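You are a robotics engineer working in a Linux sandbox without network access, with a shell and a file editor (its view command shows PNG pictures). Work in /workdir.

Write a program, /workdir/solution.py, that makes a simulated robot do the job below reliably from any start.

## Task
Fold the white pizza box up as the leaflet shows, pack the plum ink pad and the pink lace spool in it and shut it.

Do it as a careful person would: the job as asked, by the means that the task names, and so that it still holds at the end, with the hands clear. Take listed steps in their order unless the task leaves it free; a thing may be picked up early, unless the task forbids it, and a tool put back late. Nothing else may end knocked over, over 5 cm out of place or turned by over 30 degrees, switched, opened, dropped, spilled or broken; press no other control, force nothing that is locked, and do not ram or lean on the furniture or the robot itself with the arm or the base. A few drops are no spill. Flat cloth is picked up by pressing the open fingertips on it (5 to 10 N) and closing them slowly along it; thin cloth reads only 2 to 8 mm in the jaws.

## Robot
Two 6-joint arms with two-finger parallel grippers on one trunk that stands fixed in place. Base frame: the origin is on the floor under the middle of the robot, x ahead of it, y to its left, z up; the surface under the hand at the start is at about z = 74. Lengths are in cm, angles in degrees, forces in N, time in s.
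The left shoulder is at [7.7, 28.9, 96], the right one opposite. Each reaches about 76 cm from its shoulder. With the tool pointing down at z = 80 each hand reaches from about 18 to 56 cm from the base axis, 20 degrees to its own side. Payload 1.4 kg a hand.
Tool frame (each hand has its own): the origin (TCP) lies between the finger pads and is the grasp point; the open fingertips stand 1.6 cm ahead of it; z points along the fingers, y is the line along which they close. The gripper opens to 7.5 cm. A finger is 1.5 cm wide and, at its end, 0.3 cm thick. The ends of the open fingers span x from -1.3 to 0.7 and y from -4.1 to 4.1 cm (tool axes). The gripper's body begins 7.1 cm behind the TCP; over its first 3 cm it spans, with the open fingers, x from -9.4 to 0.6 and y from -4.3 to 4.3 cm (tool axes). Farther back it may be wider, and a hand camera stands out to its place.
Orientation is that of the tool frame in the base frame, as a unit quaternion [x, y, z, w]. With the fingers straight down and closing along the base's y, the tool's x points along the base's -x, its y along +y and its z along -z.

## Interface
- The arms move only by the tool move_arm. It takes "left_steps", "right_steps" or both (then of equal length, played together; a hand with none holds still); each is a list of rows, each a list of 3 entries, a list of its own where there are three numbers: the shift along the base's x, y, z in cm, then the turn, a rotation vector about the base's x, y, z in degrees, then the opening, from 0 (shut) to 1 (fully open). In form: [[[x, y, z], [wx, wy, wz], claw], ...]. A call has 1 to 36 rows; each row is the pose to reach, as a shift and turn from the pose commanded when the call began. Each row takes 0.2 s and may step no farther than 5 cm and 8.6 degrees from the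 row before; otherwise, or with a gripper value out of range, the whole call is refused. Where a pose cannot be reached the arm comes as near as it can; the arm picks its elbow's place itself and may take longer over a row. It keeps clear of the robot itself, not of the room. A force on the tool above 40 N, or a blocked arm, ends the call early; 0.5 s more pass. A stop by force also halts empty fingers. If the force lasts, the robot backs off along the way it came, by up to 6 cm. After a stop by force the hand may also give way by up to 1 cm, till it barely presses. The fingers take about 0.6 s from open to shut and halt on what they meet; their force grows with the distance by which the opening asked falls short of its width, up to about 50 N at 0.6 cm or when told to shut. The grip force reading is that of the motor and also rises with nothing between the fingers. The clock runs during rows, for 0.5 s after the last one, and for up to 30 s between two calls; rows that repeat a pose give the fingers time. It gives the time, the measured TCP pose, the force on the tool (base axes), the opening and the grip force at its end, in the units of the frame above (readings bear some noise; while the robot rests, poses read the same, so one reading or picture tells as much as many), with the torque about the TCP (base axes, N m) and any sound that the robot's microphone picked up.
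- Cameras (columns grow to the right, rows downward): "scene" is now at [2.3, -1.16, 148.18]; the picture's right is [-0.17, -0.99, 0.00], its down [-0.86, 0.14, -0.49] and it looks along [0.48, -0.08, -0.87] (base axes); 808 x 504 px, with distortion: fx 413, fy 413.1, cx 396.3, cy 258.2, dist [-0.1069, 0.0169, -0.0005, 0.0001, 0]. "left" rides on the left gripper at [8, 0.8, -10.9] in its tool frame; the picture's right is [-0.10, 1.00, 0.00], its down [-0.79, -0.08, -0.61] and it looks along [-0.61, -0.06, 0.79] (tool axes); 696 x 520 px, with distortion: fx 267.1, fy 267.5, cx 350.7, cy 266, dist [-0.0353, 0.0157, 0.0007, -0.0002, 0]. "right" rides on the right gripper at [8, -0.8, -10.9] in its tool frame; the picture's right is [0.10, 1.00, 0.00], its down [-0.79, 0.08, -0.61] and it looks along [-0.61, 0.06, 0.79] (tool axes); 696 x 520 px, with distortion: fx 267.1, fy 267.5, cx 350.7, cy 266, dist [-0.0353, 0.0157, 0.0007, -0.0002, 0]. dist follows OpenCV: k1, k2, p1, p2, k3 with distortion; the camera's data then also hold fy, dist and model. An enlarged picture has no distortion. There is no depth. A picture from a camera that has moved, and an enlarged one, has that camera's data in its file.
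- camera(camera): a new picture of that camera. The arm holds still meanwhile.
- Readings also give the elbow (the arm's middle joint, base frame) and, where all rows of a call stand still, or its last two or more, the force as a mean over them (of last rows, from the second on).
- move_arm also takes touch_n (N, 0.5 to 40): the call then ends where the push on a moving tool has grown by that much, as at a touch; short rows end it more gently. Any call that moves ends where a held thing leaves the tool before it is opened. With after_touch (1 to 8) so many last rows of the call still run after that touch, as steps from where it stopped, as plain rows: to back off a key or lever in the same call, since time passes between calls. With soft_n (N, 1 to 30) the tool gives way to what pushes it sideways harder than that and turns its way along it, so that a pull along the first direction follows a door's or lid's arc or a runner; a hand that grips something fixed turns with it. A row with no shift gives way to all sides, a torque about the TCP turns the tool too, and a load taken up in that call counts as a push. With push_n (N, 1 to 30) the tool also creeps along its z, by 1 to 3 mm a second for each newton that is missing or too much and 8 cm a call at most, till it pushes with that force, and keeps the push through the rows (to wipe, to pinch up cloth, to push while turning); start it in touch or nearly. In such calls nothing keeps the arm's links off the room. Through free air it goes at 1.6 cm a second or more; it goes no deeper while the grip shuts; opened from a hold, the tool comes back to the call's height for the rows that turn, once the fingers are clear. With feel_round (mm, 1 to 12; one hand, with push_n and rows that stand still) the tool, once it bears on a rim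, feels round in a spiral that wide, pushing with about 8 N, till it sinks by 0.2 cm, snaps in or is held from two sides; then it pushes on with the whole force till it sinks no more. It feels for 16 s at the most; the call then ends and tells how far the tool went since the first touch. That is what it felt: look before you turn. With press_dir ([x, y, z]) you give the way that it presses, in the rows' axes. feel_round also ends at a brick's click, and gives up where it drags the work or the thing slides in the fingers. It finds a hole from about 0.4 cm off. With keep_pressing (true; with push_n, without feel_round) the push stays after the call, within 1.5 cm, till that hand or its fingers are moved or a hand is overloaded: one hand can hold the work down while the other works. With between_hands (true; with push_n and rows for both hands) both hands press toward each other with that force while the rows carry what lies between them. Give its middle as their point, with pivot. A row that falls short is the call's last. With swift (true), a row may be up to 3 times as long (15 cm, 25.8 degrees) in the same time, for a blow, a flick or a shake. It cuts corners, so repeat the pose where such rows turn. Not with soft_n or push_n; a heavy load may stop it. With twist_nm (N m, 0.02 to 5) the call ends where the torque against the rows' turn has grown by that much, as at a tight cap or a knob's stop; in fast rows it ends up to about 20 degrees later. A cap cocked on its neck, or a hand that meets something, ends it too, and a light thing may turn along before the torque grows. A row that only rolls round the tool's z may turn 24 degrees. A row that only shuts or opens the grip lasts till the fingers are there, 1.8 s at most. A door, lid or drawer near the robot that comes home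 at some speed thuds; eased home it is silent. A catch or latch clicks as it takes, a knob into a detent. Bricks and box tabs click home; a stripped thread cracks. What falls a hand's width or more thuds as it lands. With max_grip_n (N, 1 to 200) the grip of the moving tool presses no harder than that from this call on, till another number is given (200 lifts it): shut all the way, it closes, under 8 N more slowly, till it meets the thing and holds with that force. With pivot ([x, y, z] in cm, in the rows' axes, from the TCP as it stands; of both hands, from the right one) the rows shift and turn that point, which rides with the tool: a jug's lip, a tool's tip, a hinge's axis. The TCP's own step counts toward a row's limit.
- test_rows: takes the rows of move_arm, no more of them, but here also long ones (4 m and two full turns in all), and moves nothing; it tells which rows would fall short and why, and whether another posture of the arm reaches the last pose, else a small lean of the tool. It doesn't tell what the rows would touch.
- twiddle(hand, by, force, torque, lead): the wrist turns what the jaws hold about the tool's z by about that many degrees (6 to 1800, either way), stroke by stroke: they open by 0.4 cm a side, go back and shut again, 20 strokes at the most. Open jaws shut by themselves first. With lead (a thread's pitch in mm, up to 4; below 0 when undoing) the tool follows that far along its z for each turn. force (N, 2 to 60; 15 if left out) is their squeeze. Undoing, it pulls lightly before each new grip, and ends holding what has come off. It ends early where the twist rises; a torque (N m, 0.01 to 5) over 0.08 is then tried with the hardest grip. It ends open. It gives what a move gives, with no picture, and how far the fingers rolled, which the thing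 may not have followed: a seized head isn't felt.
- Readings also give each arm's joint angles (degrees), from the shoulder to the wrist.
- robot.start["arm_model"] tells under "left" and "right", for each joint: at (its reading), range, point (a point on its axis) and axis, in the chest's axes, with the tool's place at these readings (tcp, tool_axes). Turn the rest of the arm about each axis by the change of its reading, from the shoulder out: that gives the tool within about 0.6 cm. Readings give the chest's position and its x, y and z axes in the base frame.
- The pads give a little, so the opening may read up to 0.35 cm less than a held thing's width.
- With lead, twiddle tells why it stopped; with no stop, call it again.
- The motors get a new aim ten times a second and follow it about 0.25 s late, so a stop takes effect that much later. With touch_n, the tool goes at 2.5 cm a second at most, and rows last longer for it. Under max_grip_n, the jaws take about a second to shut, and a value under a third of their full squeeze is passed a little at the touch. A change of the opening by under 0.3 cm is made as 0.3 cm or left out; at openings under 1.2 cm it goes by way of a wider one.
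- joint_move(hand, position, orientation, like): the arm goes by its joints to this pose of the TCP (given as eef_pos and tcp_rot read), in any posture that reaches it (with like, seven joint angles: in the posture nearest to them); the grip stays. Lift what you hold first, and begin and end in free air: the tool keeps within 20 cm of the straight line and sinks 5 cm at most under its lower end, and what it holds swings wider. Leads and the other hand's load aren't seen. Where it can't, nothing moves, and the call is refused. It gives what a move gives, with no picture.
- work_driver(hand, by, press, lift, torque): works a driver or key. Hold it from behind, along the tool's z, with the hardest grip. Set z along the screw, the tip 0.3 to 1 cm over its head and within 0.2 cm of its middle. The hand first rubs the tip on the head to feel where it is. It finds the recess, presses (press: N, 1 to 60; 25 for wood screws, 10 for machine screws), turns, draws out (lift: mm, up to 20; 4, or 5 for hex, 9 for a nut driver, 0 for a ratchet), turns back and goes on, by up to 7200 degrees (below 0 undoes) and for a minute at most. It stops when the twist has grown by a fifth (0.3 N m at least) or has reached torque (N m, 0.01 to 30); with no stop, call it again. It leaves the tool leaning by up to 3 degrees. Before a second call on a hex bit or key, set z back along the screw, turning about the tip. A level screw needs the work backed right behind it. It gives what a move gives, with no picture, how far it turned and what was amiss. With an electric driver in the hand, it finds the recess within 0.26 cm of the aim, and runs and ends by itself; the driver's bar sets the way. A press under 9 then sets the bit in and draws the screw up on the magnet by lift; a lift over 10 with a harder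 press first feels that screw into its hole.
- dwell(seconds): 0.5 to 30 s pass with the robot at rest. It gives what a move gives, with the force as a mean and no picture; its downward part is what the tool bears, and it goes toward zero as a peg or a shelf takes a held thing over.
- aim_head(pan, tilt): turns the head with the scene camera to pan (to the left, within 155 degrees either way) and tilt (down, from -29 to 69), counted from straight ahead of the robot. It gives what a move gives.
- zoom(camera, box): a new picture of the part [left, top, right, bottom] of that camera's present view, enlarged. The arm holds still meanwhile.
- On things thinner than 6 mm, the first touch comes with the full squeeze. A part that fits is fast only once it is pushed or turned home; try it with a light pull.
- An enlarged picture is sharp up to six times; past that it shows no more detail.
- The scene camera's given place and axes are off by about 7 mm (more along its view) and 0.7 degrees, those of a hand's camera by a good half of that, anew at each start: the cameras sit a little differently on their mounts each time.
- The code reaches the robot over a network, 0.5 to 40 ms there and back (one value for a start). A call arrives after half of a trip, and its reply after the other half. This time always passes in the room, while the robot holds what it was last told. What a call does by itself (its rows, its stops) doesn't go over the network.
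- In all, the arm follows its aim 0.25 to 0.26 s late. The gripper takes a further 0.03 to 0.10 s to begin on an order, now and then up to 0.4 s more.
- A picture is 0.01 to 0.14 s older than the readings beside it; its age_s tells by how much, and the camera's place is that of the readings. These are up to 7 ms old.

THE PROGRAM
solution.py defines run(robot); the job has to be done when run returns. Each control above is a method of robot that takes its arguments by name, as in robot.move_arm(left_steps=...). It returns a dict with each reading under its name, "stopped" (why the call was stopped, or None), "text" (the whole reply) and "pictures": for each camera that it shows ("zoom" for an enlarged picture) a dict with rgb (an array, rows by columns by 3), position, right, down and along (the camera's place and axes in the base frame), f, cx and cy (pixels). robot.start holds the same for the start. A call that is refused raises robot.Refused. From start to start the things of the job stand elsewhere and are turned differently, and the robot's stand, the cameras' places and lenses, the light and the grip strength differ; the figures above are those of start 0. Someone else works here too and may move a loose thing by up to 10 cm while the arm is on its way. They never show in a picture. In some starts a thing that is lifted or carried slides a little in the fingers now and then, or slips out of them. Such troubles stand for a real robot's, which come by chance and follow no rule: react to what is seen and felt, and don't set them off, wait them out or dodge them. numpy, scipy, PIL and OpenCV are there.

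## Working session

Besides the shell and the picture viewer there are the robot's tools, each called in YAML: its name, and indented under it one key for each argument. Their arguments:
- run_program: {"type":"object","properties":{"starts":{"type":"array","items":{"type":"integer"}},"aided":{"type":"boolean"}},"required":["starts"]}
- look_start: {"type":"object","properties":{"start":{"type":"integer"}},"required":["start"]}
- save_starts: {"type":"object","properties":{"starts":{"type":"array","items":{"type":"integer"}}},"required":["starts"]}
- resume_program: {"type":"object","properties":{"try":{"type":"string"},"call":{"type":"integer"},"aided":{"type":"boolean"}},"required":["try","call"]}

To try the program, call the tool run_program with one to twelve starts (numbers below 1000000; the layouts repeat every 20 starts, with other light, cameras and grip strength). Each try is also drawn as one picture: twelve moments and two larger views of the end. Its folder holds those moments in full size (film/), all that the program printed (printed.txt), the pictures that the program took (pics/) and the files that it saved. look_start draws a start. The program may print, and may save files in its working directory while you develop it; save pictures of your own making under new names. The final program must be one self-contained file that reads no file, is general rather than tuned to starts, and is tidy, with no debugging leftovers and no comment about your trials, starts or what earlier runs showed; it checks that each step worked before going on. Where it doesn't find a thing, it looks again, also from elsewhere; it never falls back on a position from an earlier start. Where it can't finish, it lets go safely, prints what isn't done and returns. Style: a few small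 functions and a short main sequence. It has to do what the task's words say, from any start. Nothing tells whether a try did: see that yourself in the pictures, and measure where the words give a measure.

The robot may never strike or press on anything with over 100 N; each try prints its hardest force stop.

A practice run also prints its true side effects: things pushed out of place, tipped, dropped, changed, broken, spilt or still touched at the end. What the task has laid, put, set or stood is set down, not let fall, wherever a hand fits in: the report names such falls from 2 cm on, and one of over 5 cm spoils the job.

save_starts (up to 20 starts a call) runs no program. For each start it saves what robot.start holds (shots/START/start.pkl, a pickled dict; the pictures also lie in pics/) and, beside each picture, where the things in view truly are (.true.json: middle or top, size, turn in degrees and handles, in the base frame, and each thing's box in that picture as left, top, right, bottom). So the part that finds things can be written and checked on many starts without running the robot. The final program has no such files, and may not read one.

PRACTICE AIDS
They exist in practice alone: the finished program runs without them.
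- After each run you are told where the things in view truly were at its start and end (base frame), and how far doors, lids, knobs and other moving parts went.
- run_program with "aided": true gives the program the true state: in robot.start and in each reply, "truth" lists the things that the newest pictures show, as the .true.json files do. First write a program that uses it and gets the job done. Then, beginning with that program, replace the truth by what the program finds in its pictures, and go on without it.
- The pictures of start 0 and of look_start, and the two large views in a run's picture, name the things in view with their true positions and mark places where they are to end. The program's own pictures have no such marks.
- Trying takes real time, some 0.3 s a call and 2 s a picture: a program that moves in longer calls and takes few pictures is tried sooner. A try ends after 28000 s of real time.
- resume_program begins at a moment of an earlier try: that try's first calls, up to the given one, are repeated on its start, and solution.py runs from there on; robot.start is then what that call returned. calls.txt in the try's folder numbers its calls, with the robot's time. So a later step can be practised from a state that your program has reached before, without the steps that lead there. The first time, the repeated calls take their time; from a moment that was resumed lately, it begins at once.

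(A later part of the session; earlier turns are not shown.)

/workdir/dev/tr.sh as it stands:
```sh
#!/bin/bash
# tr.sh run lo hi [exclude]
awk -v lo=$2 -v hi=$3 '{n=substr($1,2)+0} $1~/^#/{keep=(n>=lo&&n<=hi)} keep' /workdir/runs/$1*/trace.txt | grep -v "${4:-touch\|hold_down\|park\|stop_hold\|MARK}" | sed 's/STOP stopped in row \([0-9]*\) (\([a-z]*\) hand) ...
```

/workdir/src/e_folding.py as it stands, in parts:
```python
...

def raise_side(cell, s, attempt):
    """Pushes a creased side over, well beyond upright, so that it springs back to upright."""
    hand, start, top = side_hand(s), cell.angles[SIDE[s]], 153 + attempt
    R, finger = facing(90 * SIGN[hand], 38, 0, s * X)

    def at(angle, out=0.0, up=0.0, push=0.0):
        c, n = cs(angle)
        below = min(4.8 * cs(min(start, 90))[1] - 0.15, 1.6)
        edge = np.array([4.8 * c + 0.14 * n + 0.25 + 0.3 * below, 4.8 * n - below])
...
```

```bash
cd /workdir && dev/tr.sh 083_start23 81 340 "touch\|park\|let_go\|MARK\|hold_down\|drag" | cut -c1-125 | sed 's/lift_edge<crease_side/le/; s/follow<raise_side/fo/; s/raise_side/rs/'
```

```text
#83 look [32 -2.5 7.4] [-1.2 -0.5 0.4] fit 1.00
#95 look [35.4 -1.6 8.8] [-1.2 -0.5 0.8] fit 1.00
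#97 look [35.4 -1.6 8.8] [-1.2 -0.5 0.8] fit 1.00
#102 le L[11.59 -3.5 3.02]|5 w6.0 [36.7 -1.1 9 0 ] F[ 0 -1.7 -2.8]
#108 le L[11.24 -3.45 1.81]|7 w6.0 [36.7 -1 9 0 ] F[-0.6 -0.1 -4.8]
#109 le L[10.06 -3.49 1.78]|9 w6.0 [36.7 -1 9 0 ] F[-7.7 -0.2 -5.3]
#110 le [36.8 -1 9 2 ] near=2 nw=2 F[-0.9 1.3 2.3]
#112 le [36.8 -1 9 2 ] F[-0.5 1.3 2.1]
#117 look [35.6 -1.5 8.8] [-1.2 -0.5 -0.2] fit 1.00 far=-0 near=8
#119 look [35.6 -1.5 9 ] [-1.2 -0.5 -0 ] fit 1.00
#124 le L[11.62 -3.49 3.06]|2 w6.0 [36.8 -1 9 3 ] F[ 0 -2 -3.3]
#131 le L[11.35 -3.54 1.76]|8 w6.0 [36.8 -1 9 1 ] F[-0.8 0.6 -3.6]
#132 le L[9.89 -3.52 1.78]|8 w6.0 [36.8 -1 9 0 ] F[-8.7 0.2 -5.1]
#133 le [33.7 -1.4 9 50 ] far=8 near=50 back=18 lid=7 nw=6 F[-3.9 2.6 1.6]
#135 le [36.8 -1 9 6 ] far=1 near=6 back=2 lid=-2 nw=2 F[-0.4 0.9 0.9]
#140 look [35.7 -1.5 9.2] [-1.2 -0.5 0.2] fit 1.00 far=0 near=13
== crease the near side #81-140 at [36 -1 9.] near=13
#142 look [35.7 -1.5 9 ] [-1.2 -0.5 -0 ] fit 1.00
#153 look [35.1 -0.6 12.2] [-1.2 -0.6 0.2] fit 1.00
#155 look [35.1 -0.6 12.2] [-1.2 -0.6 0.2] fit 1.00
#164 le R[-11.32 -4.5 3.42]|2 w6.0 [36.3 0 12 0 ] F[ 0.4 2 -3.4]
#165 le R[-11.23 -4.62 2.38]|4 w6.0 [36.3 0 12 0 ] F[ 1.2 4 -6.6]
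#166 le R[-9.97 -4.62 2.35]|7 w6.0 [36.3 0 12 0 ] F[ 6.8 -0.3 1.9]
#167 le [38.9 0.6 11 46 ] far=45 near=39 back=17 lid=5 fw=4 F[ 2.6 -0.7 -0.4]
#169 le [36.3 0 12 7 ] far=7 near=22 back=3 lid=-2 fw=2 F[-0.4 -1.4 2 ]
#174 look [35.1 -0.5 12 ] [-1.2 -0.5 -0 ] fit 1.00 near=20 far=14
== crease the far side #140-174 at [35 -1 12.] far=14
#176 look [35.1 -0.5 12 ] [-1.2 -0.5 -0 ] fit 1.00
#182 rs L[14.86 0.82 4.57]|2 w0.0 [36.3 0.1 12 0 ]
#183 rs L[12.41 0.78 4.54]|9 w2.9 [36.2 0.1 12 0 ] far=62
#185 rs L[14.75 0.76 2.67]|6 w0.0 [36.2 0.1 12 0 ] far=31
#186 rs L[12.14 0.81 4.16]|4 w4.3 [36.2 0.1 12 0 ] far=80
#187 fo L[11.66 0.84 4.25]|8 w5.3 [36.2 0.1 12 0 ] far=93 F[-3.6 2.4 3.8]
#188 fo L[11.96 0.85 4.58]|7 w6.5 [36.2 0.1 12 0 ] far=97 F[-2.3 1.8 3.8]
#189 fo L[12.11 0.9 4.73]|7 w7.5 [36.2 0.1 12 0 ] far=100 F[-2.5 1.9 3.1]
#190 fo L[11.83 0.9 4.8 ]|8 w7.5 [36.2 0.1 12 0 ] far=104 F[-3.4 1.9 2.4]
#191 fo L[11.33 0.92 4.77]|2 w7.5 [36.2 0.1 12 0 ] far=109 fbe=-2 F[-4.2 1.3 0.5]
#192 fo L[10.45 0.98 4.22]|7 w7.5 [36.2 0.1 12 0 ] far=128 F[-4.4 1.6 0.4]
#193 fo L[9.84 1.1 3.78]|9 w7.5 [36.2 0.1 12 0 ] far=138 ffe=-6 fbe=-6 F[-5.3 0.3 -6 ]
#194 fo L[9.57 1.13 3.5 ]|12 w7.5 [36.2 0.1 12 0 ] far=142 ffe=-14 fbe=-14 F[ -5 -1.8 -11.9]
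#195 fo L[9.46 1.13 3.37]|14 w7.5 [36.2 0.1 12 0 ] far=144 ffe=-19 fbe=-19 F[ -5.7 -2.5 -13.6]
#197 rs L[13.62 0.77 10.43]|2 w5.7 [36.2 0.1 12 0 ] far=86 ffe=-12 fbe=-12
#202 look [35.1 -0.5 12 ] [-1.2 -0.6 -0 ] fit 1.00 far=87 ffe=-12/-12 fbe=-12
#204 look [35.1 -0.4 12 ] [-1.2 -0.5 -0 ] fit 1.00
#209 rs L[13.89 0.69 7.34]|3 w6.0 [36.4 0.3 12 0 ]
#210 rs L[11.77 0.82 4.54]|5 w6.6 [36.4 0.3 12 0 ] far=103
#211 fo L[11.1 0.96 4.48]|7 w7.5 [36.4 0.3 12 0 ] far=121 F[-2.6 1 0.9]
#212 fo L[10.83 1.01 4.55]|6 w7.5 [36.4 0.3 12 0 ] far=125 F[-2 0.5 -0.3]
#213 fo L[10.6 1.08 4.46]|6 w7.5 [36.4 0.3 12 0 ] far=129 F[-1.6 0.8 -0.5]
#214 fo L[10.24 1.07 4.17]|6 w7.5 [36.4 0.3 12 0 ] far=136 F[-1.1 0.8 -1 ]
#215 fo L[9.88 1.1 3.85]|8 w7.5 [36.4 0.3 12 0 ] far=142 ffe=-17 fbe=-17 F[-1.8 -0.7 -7.7]
#216 fo L[9.65 1.15 3.52]|14 w7.5 [36.4 0.3 12 0 ] far=146 ffe=-25 fbe=-25 F[ -0.9 -3.1 -14.1]
#217 fo L[9.53 1.14 3.36]|15 w7.5 [36.4 0.3 12 0 ] far=147 ffe=-29 fbe=-29 F[ -1.2 -3.9 -15.5]
#219 rs L[13.7 0.79 10.6 ]|2 w5.7 [36.4 0.3 12 0 ] far=90 ffe=-25 fbe=-25
#224 look [35.3 -0.2 12.2] [-1.1 -0.5 0.2] fit 1.00 far=91 ffe=-26/-25 fbe=-25
== stand the far side up #174-224 at [35 -0 12.] far=91
#226 look [35.3 -0.2 12.2] [-1.1 -0.5 0.2] fit 1.00
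#238 look [37 3.1 9.6] [-1.2 -0.6 0.6] fit 1.00
#240 look [37 3.1 9.6] [-1.2 -0.6 0.6] fit 1.00
#247 rs R[-14.7 -0.89 4.26]|3 w0.0 [38.1 3.7 9 0 ]
#248 rs R[-12.62 -0.83 4.37]|11 w3.0 [38.4 3.7 9 0 ] near=59
#250 rs R[-14.8 -0.83 2.15]|3 w0.0 [38.4 3.7 9 0 ] near=31
#251 rs R[-12.55 -0.74 4.55]|6 w4.2 [38.4 3.7 9 0 ] near=71
#252 fo R[-12.03 -0.72 4.77]|5 w5.4 [38.4 3.7 9 0 ] near=85 F[ 3 -1.4 3.5]
#253 fo R[-11.97 -0.72 4.83]|6 w6.5 [38.4 3.7 9 0 ] near=94 F[ 2.5 -0.7 1.6]
#254 fo R[-11.89 -0.8 4.85]|7 w7.5 [38.4 3.7 9 0 ] near=101 F[ 2.4 0.8 -2.6]
#255 fo R[-11.64 -0.82 4.68]|9 w7.5 [38.4 3.7 9 0 ] near=104 F[ 2.4 -0.4 -1.9]
#256 fo R[-11.27 -0.89 4.67]|8 w7.5 [38.4 3.7 9 0 ] near=110 F[ 3.4 0.7 -4.6]
#257 fo R[-10.7 -0.87 4.35]|8 w7.5 [38.4 3.7 9 0 ] near=122 F[ 3.5 0.4 -4.9]
#258 fo R[-10.07 -0.97 3.82]|10 w7.5 [38.4 3.7 9 0 ] near=137 nfe=-4 nbe=-4 F[ 4.8 0.4 -8 ]
#259 fo R[-9.86 -1.02 3.51]|17 w7.5 [38.4 3.7 9 0 ] near=143 nfe=-15 nbe=-15 F[ 5.4 1.8 -12.5]
#260 fo R[-9.78 -1.02 3.45]|16 w7.5 [38.4 3.7 9 0 ] near=144 nfe=-21 nbe=-21 F[ 6.2 1.7 -12.1]
#262 rs R[-13.79 -0.63 10.69]|3 w5.6 [38.3 3.7 9 0 ] near=86 nfe=-13 nbe=-13
#267 look [37.2 3.2 9.3] [-1.1 -0.5 0.3] fit 0.95 near=85 nfe=-13/-13 nbe=-13/-13
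#269 look [37.2 3.1 9.3] [-1.1 -0.6 0.3] fit 0.95
#277 rs R[-13.78 -0.83 7.3 ]|2 w5.9 [38.3 3.6 9 0 ]
#278 rs R[-11.68 -0.71 5.07]|2 w6.5 [38.3 3.6 9 0 ] near=100
#279 fo R[-11.2 -0.74 5.06]|4 w7.5 [38.3 3.6 9 0 ] near=115 F[ 2.5 1.7 -2.7]
#280 fo R[-10.63 -0.77 4.75]|7 w7.5 [38.3 3.6 9 0 ] near=124 F[ 1.4 1.5 -4 ]
#281 fo R[-10.68 -0.82 4.37]|5 w7.5 [38.3 3.6 9 0 ] near=129 F[-0.2 -0.4 -1.8]
#282 fo R[-10.91 -1.08 4.03]|6 w7.5 [38.3 3.6 9 0 ] near=131 F[ 0.5 1.3 -5.2]
#283 fo R[-10.48 -1.2 3.6 ]|5 w7.5 [38.3 3.6 9 0 ] near=141 nfe=-15 nbe=-15 F[ 1.4 -0.7 -4.8]
#284 fo R[-10.35 -1.25 3.42]|15 w7.4 [38.3 3.6 9 0 ] near=144 nfe=-22 nbe=-22 F[ 2.6 2 -12.2]
#285 fo R[-10.24 -1.26 3.4 ]|16 w7.4 [38.3 3.6 9 0 ] nfe=-26 nbe=-26 F[ 4.1 1.8 -11.6]
#287 rs R[-13.76 -0.81 10.64]|3 w5.5 [38.3 3.6 9 0 ] near=86 nfe=-13 nbe=-13
#292 look [37 3.1 9.3] [-1.2 -0.5 0.3] fit 0.95 near=84 nfe=-10/-13 nbe=-12/-13
#294 look [37 3.1 9.3] [-1.2 -0.5 0.3] fit 0.95
#301 rs R[-13.77 -0.69 7.37]|3 w5.8 [38.2 3.6 9 0 ]
#302 rs R[-11.77 -0.68 4.99]|3 w6.4 [38.2 3.6 9 0 ] near=99
#303 fo R[-11.22 -0.73 5.08]|5 w7.5 [38.2 3.6 9 0 ] near=114 F[ 2.5 2.1 -3.3]
#304 fo R[-10.69 -0.77 4.76]|6 w7.5 [38.1 3.6 9 0 ] near=124 F[ 1.4 1.9 -4.8]
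#305 fo R[-10.85 -0.96 4.28]|5 w7.5 [38.1 3.6 9 0 ] near=127 F[ 0.1 0 -2.1]
#306 fo R[-10.95 -1.04 4.12]|5 w7.5 [38.1 3.6 9 0 ] F[ 0.5 0.3 -3.9]
#307 fo R[-10.48 -1.21 3.68]|8 w7.5 [38.1 3.6 9 0 ] near=139 F[ 1.6 -0.7 -4.2]
#308 fo R[-10.3 -1.26 3.41]|16 w7.5 [38.1 3.6 9 0 ] near=144 nfe=-22 nbe=-21 F[ 2.7 2.4 -13 ]
#309 fo R[-10.16 -1.26 3.36]|17 w7.4 [38.1 3.6 9 0 ] near=146 nfe=-28 nbe=-28 F[ 4.2 2.2 -12.2]
#311 rs R[-13.8 -0.73 10.64]|2 w5.6 [38.1 3.6 9 0 ] near=88 nfe=-13 nbe=-13
#316 look [36.9 3.1 9 ] [-1.1 -0.6 0 ] fit 0.95 near=86 nfe=-13/-13 nbe=-13/-13
#318 look [36.8 3.2 9 ] [-1.2 -0.5 0 ] fit 0.95
#325 rs R[-13.66 -0.98 7.37]|4 w6.0 [38 3.7 9 0 ]
#326 rs R[-11.66 -0.72 4.98]|5 w6.6 [38 3.7 9 0 ] near=102
#327 fo R[-11.16 -0.75 5.04]|4 w7.5 [38 3.7 9 0 ] near=115 F[ 2.1 1.3 -2.1]
#328 fo R[-10.54 -0.78 4.7 ]|6 w7.5 [38 3.7 9 0 ] near=126 F[ 1 0.3 -1.9]
#329 fo R[-10.7 -0.93 4.37]|3 w7.5 [38 3.7 9 0 ] near=129 F[ 0 0.5 -3.1]
#330 fo R[-10.87 -1.06 3.97]|5 w7.5 [38 3.7 9 0 ] near=132 F[ 0 -0.8 -2.1]
#331 fo R[-10.51 -1.3 3.57]|8 w7.5 [38 3.7 9 0 ] near=140 nfe=-15 nbe=-15 F[ 1.4 -1.2 -3.8]
#332 fo R[-10.4 -1.33 3.39]|14 w7.5 [38 3.7 9 0 ] near=144 nfe=-22 nbe=-22 F[ 2.6 3 -14.1]
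#333 fo R[-10.26 -1.37 3.32]|13 w7.5 [38 3.7 9 0 ] near=146 nfe=-28 nbe=-28 F[ 4.3 2.8 -13.3]
#335 rs R[-13.68 -0.72 10.73]|2 w5.6 [38 3.7 9 0 ] near=88 nfe=-13 nbe=-13
#340 look [36.7 3.2 9 ] [-1.2 -0.5 0 ] fit 0.95 near=86 nfe=-12/-13 nbe=-14/-13
== stand the near side up #224-340 at [37 3 9.] near=86
```

```bash
cd /workdir && dev/tr.sh 083_start24 81 170 "touch\|park\|let_go\|MARK\|hold_down\|drag\|look" | cut -c1-125 | sed 's/lift_edge<crease_side/le/; s/follow<raise_side/fo/; s/raise_side/rs/'; dev/tr.sh 083_start24 375 496 "touch\|park\|MARK\|drag" | cut -c1-135 | sed 's/lift_edge<lift_front/le/'
```

```text
#115 le L[11.6 -3.4 2.89]|6 w6.0 [38.1 -0.1 10 0 ] F[-0.1 -1.1 -1.5]
#121 le L[11.32 -3.48 1.76]|5 w6.0 [38.1 -0.1 10 0 ] F[-0.7 -0.1 -4.2]
#122 le L[10.04 -3.44 1.74]|10 w6.0 [38.1 -0.1 10 0 ] F[-7.8 -0.2 -5.1]
#123 le [38.2 0 10 2 ] near=2 nw=2 F[-1.3 1.5 2.7]
#125 le [38.2 0 10 2 ] F[-0.3 -0.2 -0.1]
== crease the near side #81-130 at [38 -0 10.] near=9
#156 le R[-11.32 -4.5 2.96]|3 w6.0 [37.8 0.7 20 0 ] F[ 0.6 2.3 -4.3]
#161 le R[-11.31 -4.67 1.81]|12 w6.0 [37.8 0.7 20 0 ] F[ 1.1 2.2 -7.4]
#162 le R[-10.12 -4.8 1.86]|15 w6.1 [37.8 0.8 20 0 ] near=8 F[ 8.9 2.7 -7.6]
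#163 le [40.1 1.7 19 43 ] far=42 near=41 back=14 lid=6 fw=5 F[ 3.7 -0.2 -0.6]
#165 le [37.8 0.9 19 4 ] far=4 near=20 back=0 lid=0 fw=2 F[-0.5 -1.3 2 ]
== crease the far side #130-170 at [38 0 20.] far=13
#375 look [39.1 1.8 8.4] [0.2 -0.4 0.4] fit 1.00 near=89 nbe=90/89
== fold the near back ear in #358-375 at [39 2 8.] nbe=90/89
#376 hold_down<lift_front R[0.06 -4.86 10.63]|1 w0.0 [38.9 2.2 8 0 ]
#377 look [39.1 1.7 8.2] [0.2 -0.5 0.2] fit 1.00
#378 hold_down<lift_front R[0.02 -4.91 2.67]|3 w0.0 [38.9 2.2 8 0 ]
#383 hold_down<lift_front R[-0.15 -4.95 1.59]|18 w0.0 [38.9 2.2 8 0 ]
#384 le L[-0.12 15.98 3.06]|3 w6.0 [38.9 2.2 8 0 ] F[ 2.2 -0.8 -7.8]
#388 le L[-0.3 15.89 1.88]|4 w6.0 [38.9 2.2 8 0 ] F[ 1.4 -1.1 -8.1]
#389 le L[-0.32 14.68 2 ]|15 w6.1 [38.9 2.3 8 0 ] F[ 2 -15 -8.5]
#390 le L[0.1 12.07 6.08]|21 w6.1 [39.2 1.7 7 0 ] top=6 inner=54 F[ 1.9 -17.6 -10.6]
#392 le L[0.03 17.21 11.36]|3 w6.0 [39.2 1.7 7 0 ] front=1 top=4 inner=53 F[-1.1 0.2 2.7]
#394 let_go<stop_holding<lift_f R[0.07 -5.01 2.48]|6 w0.0 [39.2 1.9 7 0 ]
#395 let_go<stop_holding<lift_f R[0.19 -5.04 10.42]|2 w0.0 [39.2 1.9 7 0 ]
#397 look [39.5 1.5 7.4] [0.3 -0.4 0.4] fit 0.99 top=54/4
== lift the front #375-397 at [39 1 7.] front=0/1 top=54/4
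#398 hold_down<Rf R[-0.31 -1.75 10.5 ]|3 w0.0 [39.2 1.9 7 0 ]
#399 look [39.4 1.5 7.2] [0.2 -0.4 0.2] fit 0.99
#400 hold_down<Rf R[-0.27 -1.75 2.52]|3 w0.0 [39.2 1.9 7 0 ]
#405 hold_down<Rf R[-0.26 -1.58 1.37]|13 w0.0 [39.4 2.3 7 0 ]
#406 Rf L[-0.66 20.71 4.87]|3 w5.7 [39.4 2.3 7 0 ]
#407 Rf L[-0.72 14.18 3.6 ]|4 w5.7 [39.4 2.3 7 0 ]
#408 Rf L[-0.85 6.13 9.8 ]|4 w5.4 [39.4 2.3 7 0 ] front=7 top=2
#409 Rf L[-1.35 6.53 6.95]|2 w5.4 [39.4 2.3 7 0 ]
#411 Rf L[-0.61 16.16 13.93]|2 w5.4 [39.4 2.3 7 0 ]
#413 let_go<stop_holding<raise_ R[-0.23 -1.67 2.36]|3 w0.0 [39.4 2.2 7 0 ]
#414 let_go<stop_holding<raise_ R[-0.29 -1.71 10.27]|3 w0.0 [39.4 2.2 7 0 ]
#416 look [39.6 1.8 7.4] [0.2 -0.4 0.4] fit 1.00 front=2/7
#417 hold_down<Rf R[-0.27 -1.84 10.49]|2 w1.3 [39.4 2.2 7 0 ]
#418 look [39.6 1.9 7.2] [0.2 -0.3 0.2] fit 0.99
#419 hold_down<Rf R[-0.22 -1.75 2.54]|2 w0.0 [39.4 2.2 7 0 ]
#426 hold_down<Rf R[-0.17 -1.48 1.37]|10 w0.0 [39.7 2.8 7 0 ]
#427 Rf L[-0.66 20.75 4.94]|3 w5.4 [39.7 2.8 7 0 ]
#428 Rf L[-0.77 14.13 3.63]|3 w5.4 [39.7 2.8 7 0 ]
#429 Rf L[-0.82 6.26 9.75]|5 w5.4 [39.7 2.8 7 0 ] front=82 top=7 inner=68
#430 Rf L[-0.81 5.94 7.76]|7 w5.3 [39.7 2.8 7 0 ] top=12 inner=110
#432 Rf L[-0.54 16.28 13.93]|3 w5.4 [39.7 2.8 7 0 ] front=36 top=4 inner=64
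#434 let_go<stop_holding<raise_ R[-0.21 -1.66 2.36]|3 w0.0 [39.6 2.8 7 0 ]
#435 let_go<stop_holding<raise_ R[-0.27 -1.7 10.37]|3 w0.0 [39.6 2.8 7 0 ]
#437 look [39.9 2.3 7.2] [0.3 -0.5 0.2] fit 0.99 front=39/36
== raise the front wall #397-437 at [40 2 7.] front=39/36
#438 hold_down<rf R[-1.13 -4.37 10.58]|1 w0.0 [39.6 2.8 7 0 ]
#439 look [39.9 2.3 7 ] [0.3 -0.5 -0 ] fit 0.99
#440 hold_down<rf R[-1.07 -4.25 2.68]|3 w0.0 [39.6 2.8 7 0 ]
#449 hold_down<rf R[-0.9 -3.85 1.42]|7 w0.0 [40 3.6 7 0 ]
#450 rf L[-5.12 11.95 7 ]|11 w6.6 [39.8 3.2 8 0 ] front=38 top=2
#451 rf L[-4.91 7.22 8.57]|13 w6.6 [39.7 2.8 10 0 ] near=88 ffe=109 nfe=109 front=91 top=4
#452 rf L[-4.92 7.91 7.36]|11 w3.8 [39.8 2.8 10 0 ]
#453 rf L[-5.2 5.98 6.1 ]|34 w3.1 [39.8 2.8 10 0 ] top=10 inner=95
#454 press<rf L[-6.06 6.81 6.71]|6 w2.6 [39.2 2.7 12 0 ] ffe=91 nfe=90 front=85 inner=100
#454 press<rf STOP stopped in row 9 (left hand): the force on the tool passed its limit at 45 N (the readings are from after the []
Stopped: stopped in row 9 (left hand): the force on the tool passed i
#455 withdraw R[-2.89 -8.84 13.49]|3 w2.0 [39.2 2.7 12 0 ] front=86
#458 withdraw L[-2.92 6.39 10.87]|6 w4.6 [41.7 -0.8 12 0 ] front=52 top=4 inner=64
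#458 withdraw STOP ['left hand out of reach, approached as far as the arm can: row 8 (row 8: joint 4 at its end (1 is at the shoulder);
Stopped: out of reach
#462 look [41.9 -1.2 12.9] [0.2 -0.4 0.9] fit 0.99 front=54/52
#463 hold_down<rf R[-1.41 -4.28 10.49]|2 w1.6 [41.7 -0.8 12 0 ]
#464 look [41.9 -1.2 12.9] [0.2 -0.4 0.9] fit 0.98
#465 hold_down<rf R[-1.4 -4.3 2.57]|3 w0.0 [41.7 -0.8 12 0 ]
#471 hold_down<rf R[-1.39 -4.18 1.47]|14 w0.0 [41.8 -0.6 12 0 ]
#472 rf L[-4.73 11.55 6.43]|1 w6.6 [41.8 -0.5 12 0 ]
#473 rf L[-4.77 7.54 7.74]|13 w6.6 [41.8 -0.7 13 0 ] ffe=95 nfe=95 front=91
#474 rf L[-4.77 8.2 6.51]|6 w3.9 [41.8 -0.8 13 0 ] ffe=97 nfe=97
#475 rf L[-5.14 6.78 4.31]|4 w2.9 [41.5 -0.7 13 0 ] ffe=90 nfe=90 front=89 top=11 inner=131
#475 rf left-tool 21 left
#476 rf L[-4.92 6.34 3.96]|14 w2.9 R[-1.3 -4.36 1.4 ]|20 w0.0 [41.6 -0.7 13 0 ]
#477 press<rf L[-4.97 6.66 3.83]|8 w2.6 [41.6 -0.7 13 0 ] inner=137
#478 press<rf L[-5.06 6.97 3.96]|2 w2.6 [41.6 -0.7 13 0 ]
#478 press<rf left-tool 5 left
#479 press<rf L[-5.01 6.87 3.87]|8 w2.5 R[-1.24 -4.25 1.39]|19 w0.0 [41.6 -0.7 13 0 ]
#480 let_go<rf R[-1.67 -4.39 1.96]|3 w0.0 [41.6 -0.7 13 0 ]
#481 let_go<rf R[-1.64 -4.41 9.94]|5 w0.0 [41.6 -0.7 13 0 ]
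#484 press<rf L[-4.94 7.17 3.99]|1 w1.1 [41.6 -1.2 12 0 ] front=91 top=44 inner=127
#485 press<rf L[-5.07 7.06 3.46]|19 w1.8 [41.6 -1.4 12 0 ] top=69 inner=104
#486 press<rf L[-4.78 7.25 3.81]|5 w0.9 [41.8 -1.3 12 1 ] top=58 inner=121 back=-1
#487 press<rf L[-4.96 7.09 3.46]|20 w1.7 [41.9 -1.5 12 0 ] top=69 inner=109
#488 press<rf L[-4.71 7.17 3.83]|6 w1.0 [42 -1.3 12 0 ] top=55 inner=121
#489 press<rf L[-4.89 7.18 3.59]|4 w1.0 [42 -1.3 12 0 ] top=71 inner=108
#489 press<rf left-tool 11 left
#490 press<rf L[-4.92 7.2 3.21]|21 w1.7 [42 -1.4 12 0 ] top=80 inner=99 heard: click, click
#491 rf L[-4.66 6.47 14.22]|2 w6.0 [42.1 -1.8 12 0 ]
#494 look [42.2 -2.2 12.7] [0.1 -0.4 0.7] fit 0.99 front=90/90
== lock the inner wall #437-494 at [42 -2 13.] front=90/90
#495 pinch_front<carry<make_roo L[-0.61 7.55 11.05]|7 w4.0 [42.1 -1.8 12 0 ]
#496 look [42.2 -2.2 12.9] [0.1 -0.4 0.9] fit 0.98
```

```bash
cd /workdir && dev/tr.sh 083_start24 496 672 "touch\|park\|MARK\|drag\|bring\|pick" | cut -c1-135 | sed 's/<carry<make_roo[m]*//' | awk '/shut|look|STOP|==|=[0-9]/' | head -90
```

```text
#496 look [42.2 -2.2 12.9] [0.1 -0.4 0.9] fit 0.98
#497 pinch_front L[-0.74 7.63 3.05]|3 w0.9 [42 -1.8 12 0 ] inner=100
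#500 look [41.8 0.5 -9.1] [0.1 -0.4 0.9] fit 0.99 back=6/-0 lid=-7/0
#504 raise_back L[-0.67 7.39 3.04]|5 w0.9 R[0.18 -28.15 9.36]|5 w0.0 [41.8 0.6 -10 2 ] lid=12 flap=2
#506 raise_back R[0.13 -13.03 8.65]|4 w0.0 [41.8 1.2 -9 0 ] back=60
#507 raise_back R[0.18 -8.13 8.73]|7 w0.0 [41.8 1.2 -9 0 ] back=90 lid=16
#509 raise_back [41.8 1.1 -9 0 ] back=42 lid=4
#512 look [42 0.7 -8.6] [0.2 -0.4 0.4] fit 1.00 back=42/42 lid=4/4
== raise the back wall #494-512 at [42 1 -9.] back=42/42
#515 look [50.2 9.4 -10.5] [0 -0.4 0.5] fit 0.97 back=41/42 lid=5/4
#518 fold_wing R[-11.82 -19.68 13.22]|1 w0.2 [50.3 9.7 -11 0 ] nw=14
#519 fold_wing [50.4 9.7 -11 0 ] lid=12 flap=-3 nw=151
#521 fold_wing [50.4 9.7 -11 0 ] lid=4 flap=-1 nw=89
#523 look [50.5 9.4 -10.2] [0.1 -0.3 0.8] fit 0.95 back=45/41 lid=-2/4 nw=89/89
== fold the near wing in #512-523 at [50 9 -10.] nw=89/89
#526 look [44 8.6 -17.6] [0.1 -0.4 0.4] fit 0.99 back=45/41 lid=-2/4
#529 fold_wing R[11.88 -20.13 12.97]|5 w0.2 [43.9 9 -18 0 ] lid=2 fw=14
#530 fold_wing R[4.79 -16.23 15.62]|5 w0.2 [44 9 -18 0.] lid=15 fw=150
#532 fold_wing [44 9 -18 0.] lid=4 fw=89
#534 look [44.1 8.7 -17.1] [0.1 -0.3 0.9] fit 0.99 back=46/41 lid=-3/4 fw=89
== fold the far wing in #523-534 at [44 9 -17.] fw=89
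#537 look [44.6 7.6 3.9] [0 -0.4 0.9] fit 0.96 back=44/41 lid=-2/4
#540 fold_flap R[0.8 -20.1 14.66]|7 w0.2 [44.7 8 3 0 ] lid=6 flap=102
#542 fold_flap [44.7 7.9 3 0 ] lid=4 flap=60
#544 look [44.7 7.5 3.9] [0 -0.4 0.9] fit 0.94 back=49/43 lid=-3/4 flap=62
== fold the flap in #534-544 at [45 8 4.] flap=62
#546 carry<make_room<stow L[-1.08 4.15 3.01]|8 w0.8 [45.9 4.8 14 0 ] top=79
#547 look [46 4.4 14.8] [0.1 -0.4 0.8] fit 0.90 back=47/43 lid=-1/4
#548 release_front<stow L[-0.66 7.54 10.68]|3 w2.9 [45.9 4.8 14 0 ] top=77
#550 look [46 4.4 14.8] [0.1 -0.4 0.8] fit 0.92
#562 look [46 4.4 14.8] [0.1 -0.4 0.8] fit 0.91
== pack the plum ink pad #544-563
#564 look [46 4.4 14.8] [0.1 -0.4 0.8] fit 0.91
#578 look [46 4.4 14.8] [0.1 -0.4 0.8] fit 0.91
== pack the pink lace spool #563-579
#581 look [46 4.4 14.8] [0.1 -0.4 0.8] fit 0.91
#582 pinch_front L[-0.71 7.6 4.08]|3 w0.9 [45.9 4.8 14 0 ] inner=104
#585 look [45.5 5 5.6] [0.1 -0.3 0.6] fit 0.93 back=46/42 lid=-2/4
#586 release_front<shut L[-0.68 7.56 11.81]|2 w3.0 [45.4 5.3 5 0 ] top=75
#588 look [45.5 5 5.5] [0.1 -0.3 0.5] fit 0.94
#589 shut L[0.3 12.82 10.53]|4 w1.0 [45.4 5.3 5 0 ]
#590 look [45.5 5 5.5] [0.1 -0.3 0.5] fit 0.94
#591 shut [45.4 5.3 5 0 ]
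#592 shut L[0.13 9.53 5.3 ]|4 w1.0 R[0.19 -20.83 6.29]|6 w7.5 [45.4 5.3 5 0 ]
#593 shut L[0.19 9.19 5.44]|2 w1.0 R[0.16 -8.49 8.28]|4 w7.5 [45.4 5.2 5 0 ] back=90 lid=18
#594 shut R[0.18 -5.65 7.27]|8 w7.5 [45.5 5.3 5 0 ] lid=64
#595 shut L[0.24 10.55 10.46]|2 w0.0 R[0.27 -5.9 7.13]|4 w7.5 [45.5 5.1 5 0 ]
#596 shut L[0.19 8.03 9.64]|6 w0.0 R[0.19 -5.62 7.23]|6 w7.5 [45.5 5.3 5 0 ] flap=91
#597 shut L[0.14 8.55 5.9 ]|6 w0.0 R[0.16 -4.85 6.99]|13 w7.5 [45.5 5.3 5 0 ] lid=74 flap=97
#598 shut L[-0.83 14.62 13.44]|3 w1.0 R[0.31 -4.78 6.81]|10 w7.5 [45.4 6.1 6 0 ] back=86 lid=79 flap=89
#599 shut R[-0.05 -4.17 6.82]|31 w7.5 [45.4 6.1 6 0 ] back=91 lid=74 flap=95
#601 shut [45.4 5.6 5 0 ] back=51 lid=44 flap=60
#604 look [45.5 5.3 6.2] [0.1 -0.3 1.2] fit 0.90 back=54 lid=41/44
#605 shut L[0.31 12.8 10.52]|2 w1.0 [45.4 5.6 5 0 ]
#606 look [45.5 5.3 6.2] [0.1 -0.3 1.2] fit 0.90
#607 shut [45.4 5.6 5 0 ]
#608 shut L[0.14 9.48 5.27]|3 w1.0 R[0.24 -13.52 9.92]|4 w7.5 [45.4 5.5 5 0 ]
#609 shut L[0.11 9.21 5.52]|4 w1.0 R[0.15 -8.19 9.26]|10 w7.4 [45.4 5.5 5 0 ] back=89 lid=51
#610 shut R[0.14 -5.09 8.57]|17 w7.5 [45.4 5.5 5 0 ] fbe=93 nbe=93 back=91 lid=71
#611 shut L[0.17 9.59 9.57]|3 w0.0 R[0.2 -5.24 8.47]|16 w7.4 [45.4 5.5 5 0 ] lid=75
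#612 shut L[0.1 8 9.55]|7 w0.0 R[0.17 -4.84 8.59]|15 w7.5 [45.4 5.8 6 0 ]
#613 shut L[0.11 8.52 6.45]|8 w0.0 R[0.22 -3.96 7.8 ]|18 w7.5 [45.4 5.8 6 0 ] fbe=91 nbe=91 lid=86 flap=35
#614 shut L[-0.82 14.6 13.51]|5 w1.0 R[0.26 -4.18 7.69]|19 w7.4 [45.4 5.8 6 0 ] flap=44
#615 shut R[0.19 -3.85 6.69]|28 w7.5 [45.4 5.8 6 0 ]
#617 shut [45.5 4.5 6 0 ] fbe=89 nbe=88 back=52 lid=51 flap=48
#620 look [45.7 4.1 6.7] [0.2 -0.4 0.7] fit 0.91 back=57 lid=44/51
#622 look [45.6 4.1 7.2] [0.1 -0.4 1.2] fit 0.94
#623 pinch_front L[-0.67 7.55 4.23]|3 w0.9 [45.5 4.3 6 0 ] inner=106
#626 look [45.8 4.2 4.1] [0.1 -0.4 1.1] fit 0.89 back=54/51 lid=44/50
#627 release_front<shut L[-0.65 7.61 11.85]|3 w3.0 [45.7 4.6 3 0 ] top=73
#629 look [45.8 4.2 4.1] [0.1 -0.4 1.1] fit 0.92
#630 shut L[0.2 12.74 10.55]|2 w1.0 [45.7 4.6 3 0 ]
#631 look [45.8 4.2 4.1] [0.1 -0.4 1.1] fit 0.90
#632 shut [45.7 4.6 3 0 ]
#633 shut L[0.13 9.49 5.28]|4 w1.0 R[0.18 -12.72 9.85]|2 w7.5 [45.7 4.5 3 0 ] back=51
#634 shut L[0.09 9.18 5.39]|3 w1.0 R[0.14 -8.22 9.36]|8 w7.5 [45.7 4.4 3 0 ] back=84 lid=68
#635 shut R[0.14 -4.9 8.67]|17 w7.5 [45.7 4.4 3 0 ] nbe=90 back=91 lid=72 flap=56
#636 shut L[0.13 9.73 9.48]|4 w0.0 R[0.19 -4.98 8.45]|15 w7.4 [45.7 4.4 3 0 ] lid=84 flap=51
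#637 shut L[0.02 7.87 9.61]|4 w0.0 R[0.16 -4.7 8.6 ]|12 w7.5 [45.7 4.6 4 0 ]
#638 shut L[-0 8.25 6.49]|7 w0.0 R[0.17 -3.83 7.85]|17 w7.5 [45.7 4.6 4 0 ] lid=86 flap=33
#639 shut L[-0.89 14.68 13.46]|2 w1.0 R[0.26 -4.1 7.71]|21 w7.4 [45.7 4.6 4 0 ] flap=37
#640 shut R[0.14 -3.68 6.71]|29 w7.5 [45.7 4.6 4 0 ]
#642 shut [45.8 3.2 4 0 ] nbe=88 back=52 lid=52 flap=48
#645 look [46 2.5 4.8] [0.2 -0.7 0.8] fit 0.90 back=62/52 lid=38/52
#647 look [45.9 2.6 4.1] [0.1 -0.6 0.1] fit 0.95
#648 pinch_front L[-0.76 7.7 3.96]|2 w0.8 [45.8 3 4 0 ] inner=108
#651 look [45.9 2.6 2 ] [0.1 -0.4 0 ] fit 0.89 back=56/51 lid=42/51
#652 release_front<shut L[-0.65 7.62 11.8 ]|3 w3.0 [45.8 3 1 0 ] top=71
#654 look [46 2.6 2.2] [0.2 -0.4 1.2] fit 0.92
#655 shut L[0.27 12.87 10.62]|2 w1.1 [45.8 3 1 0 ]
```

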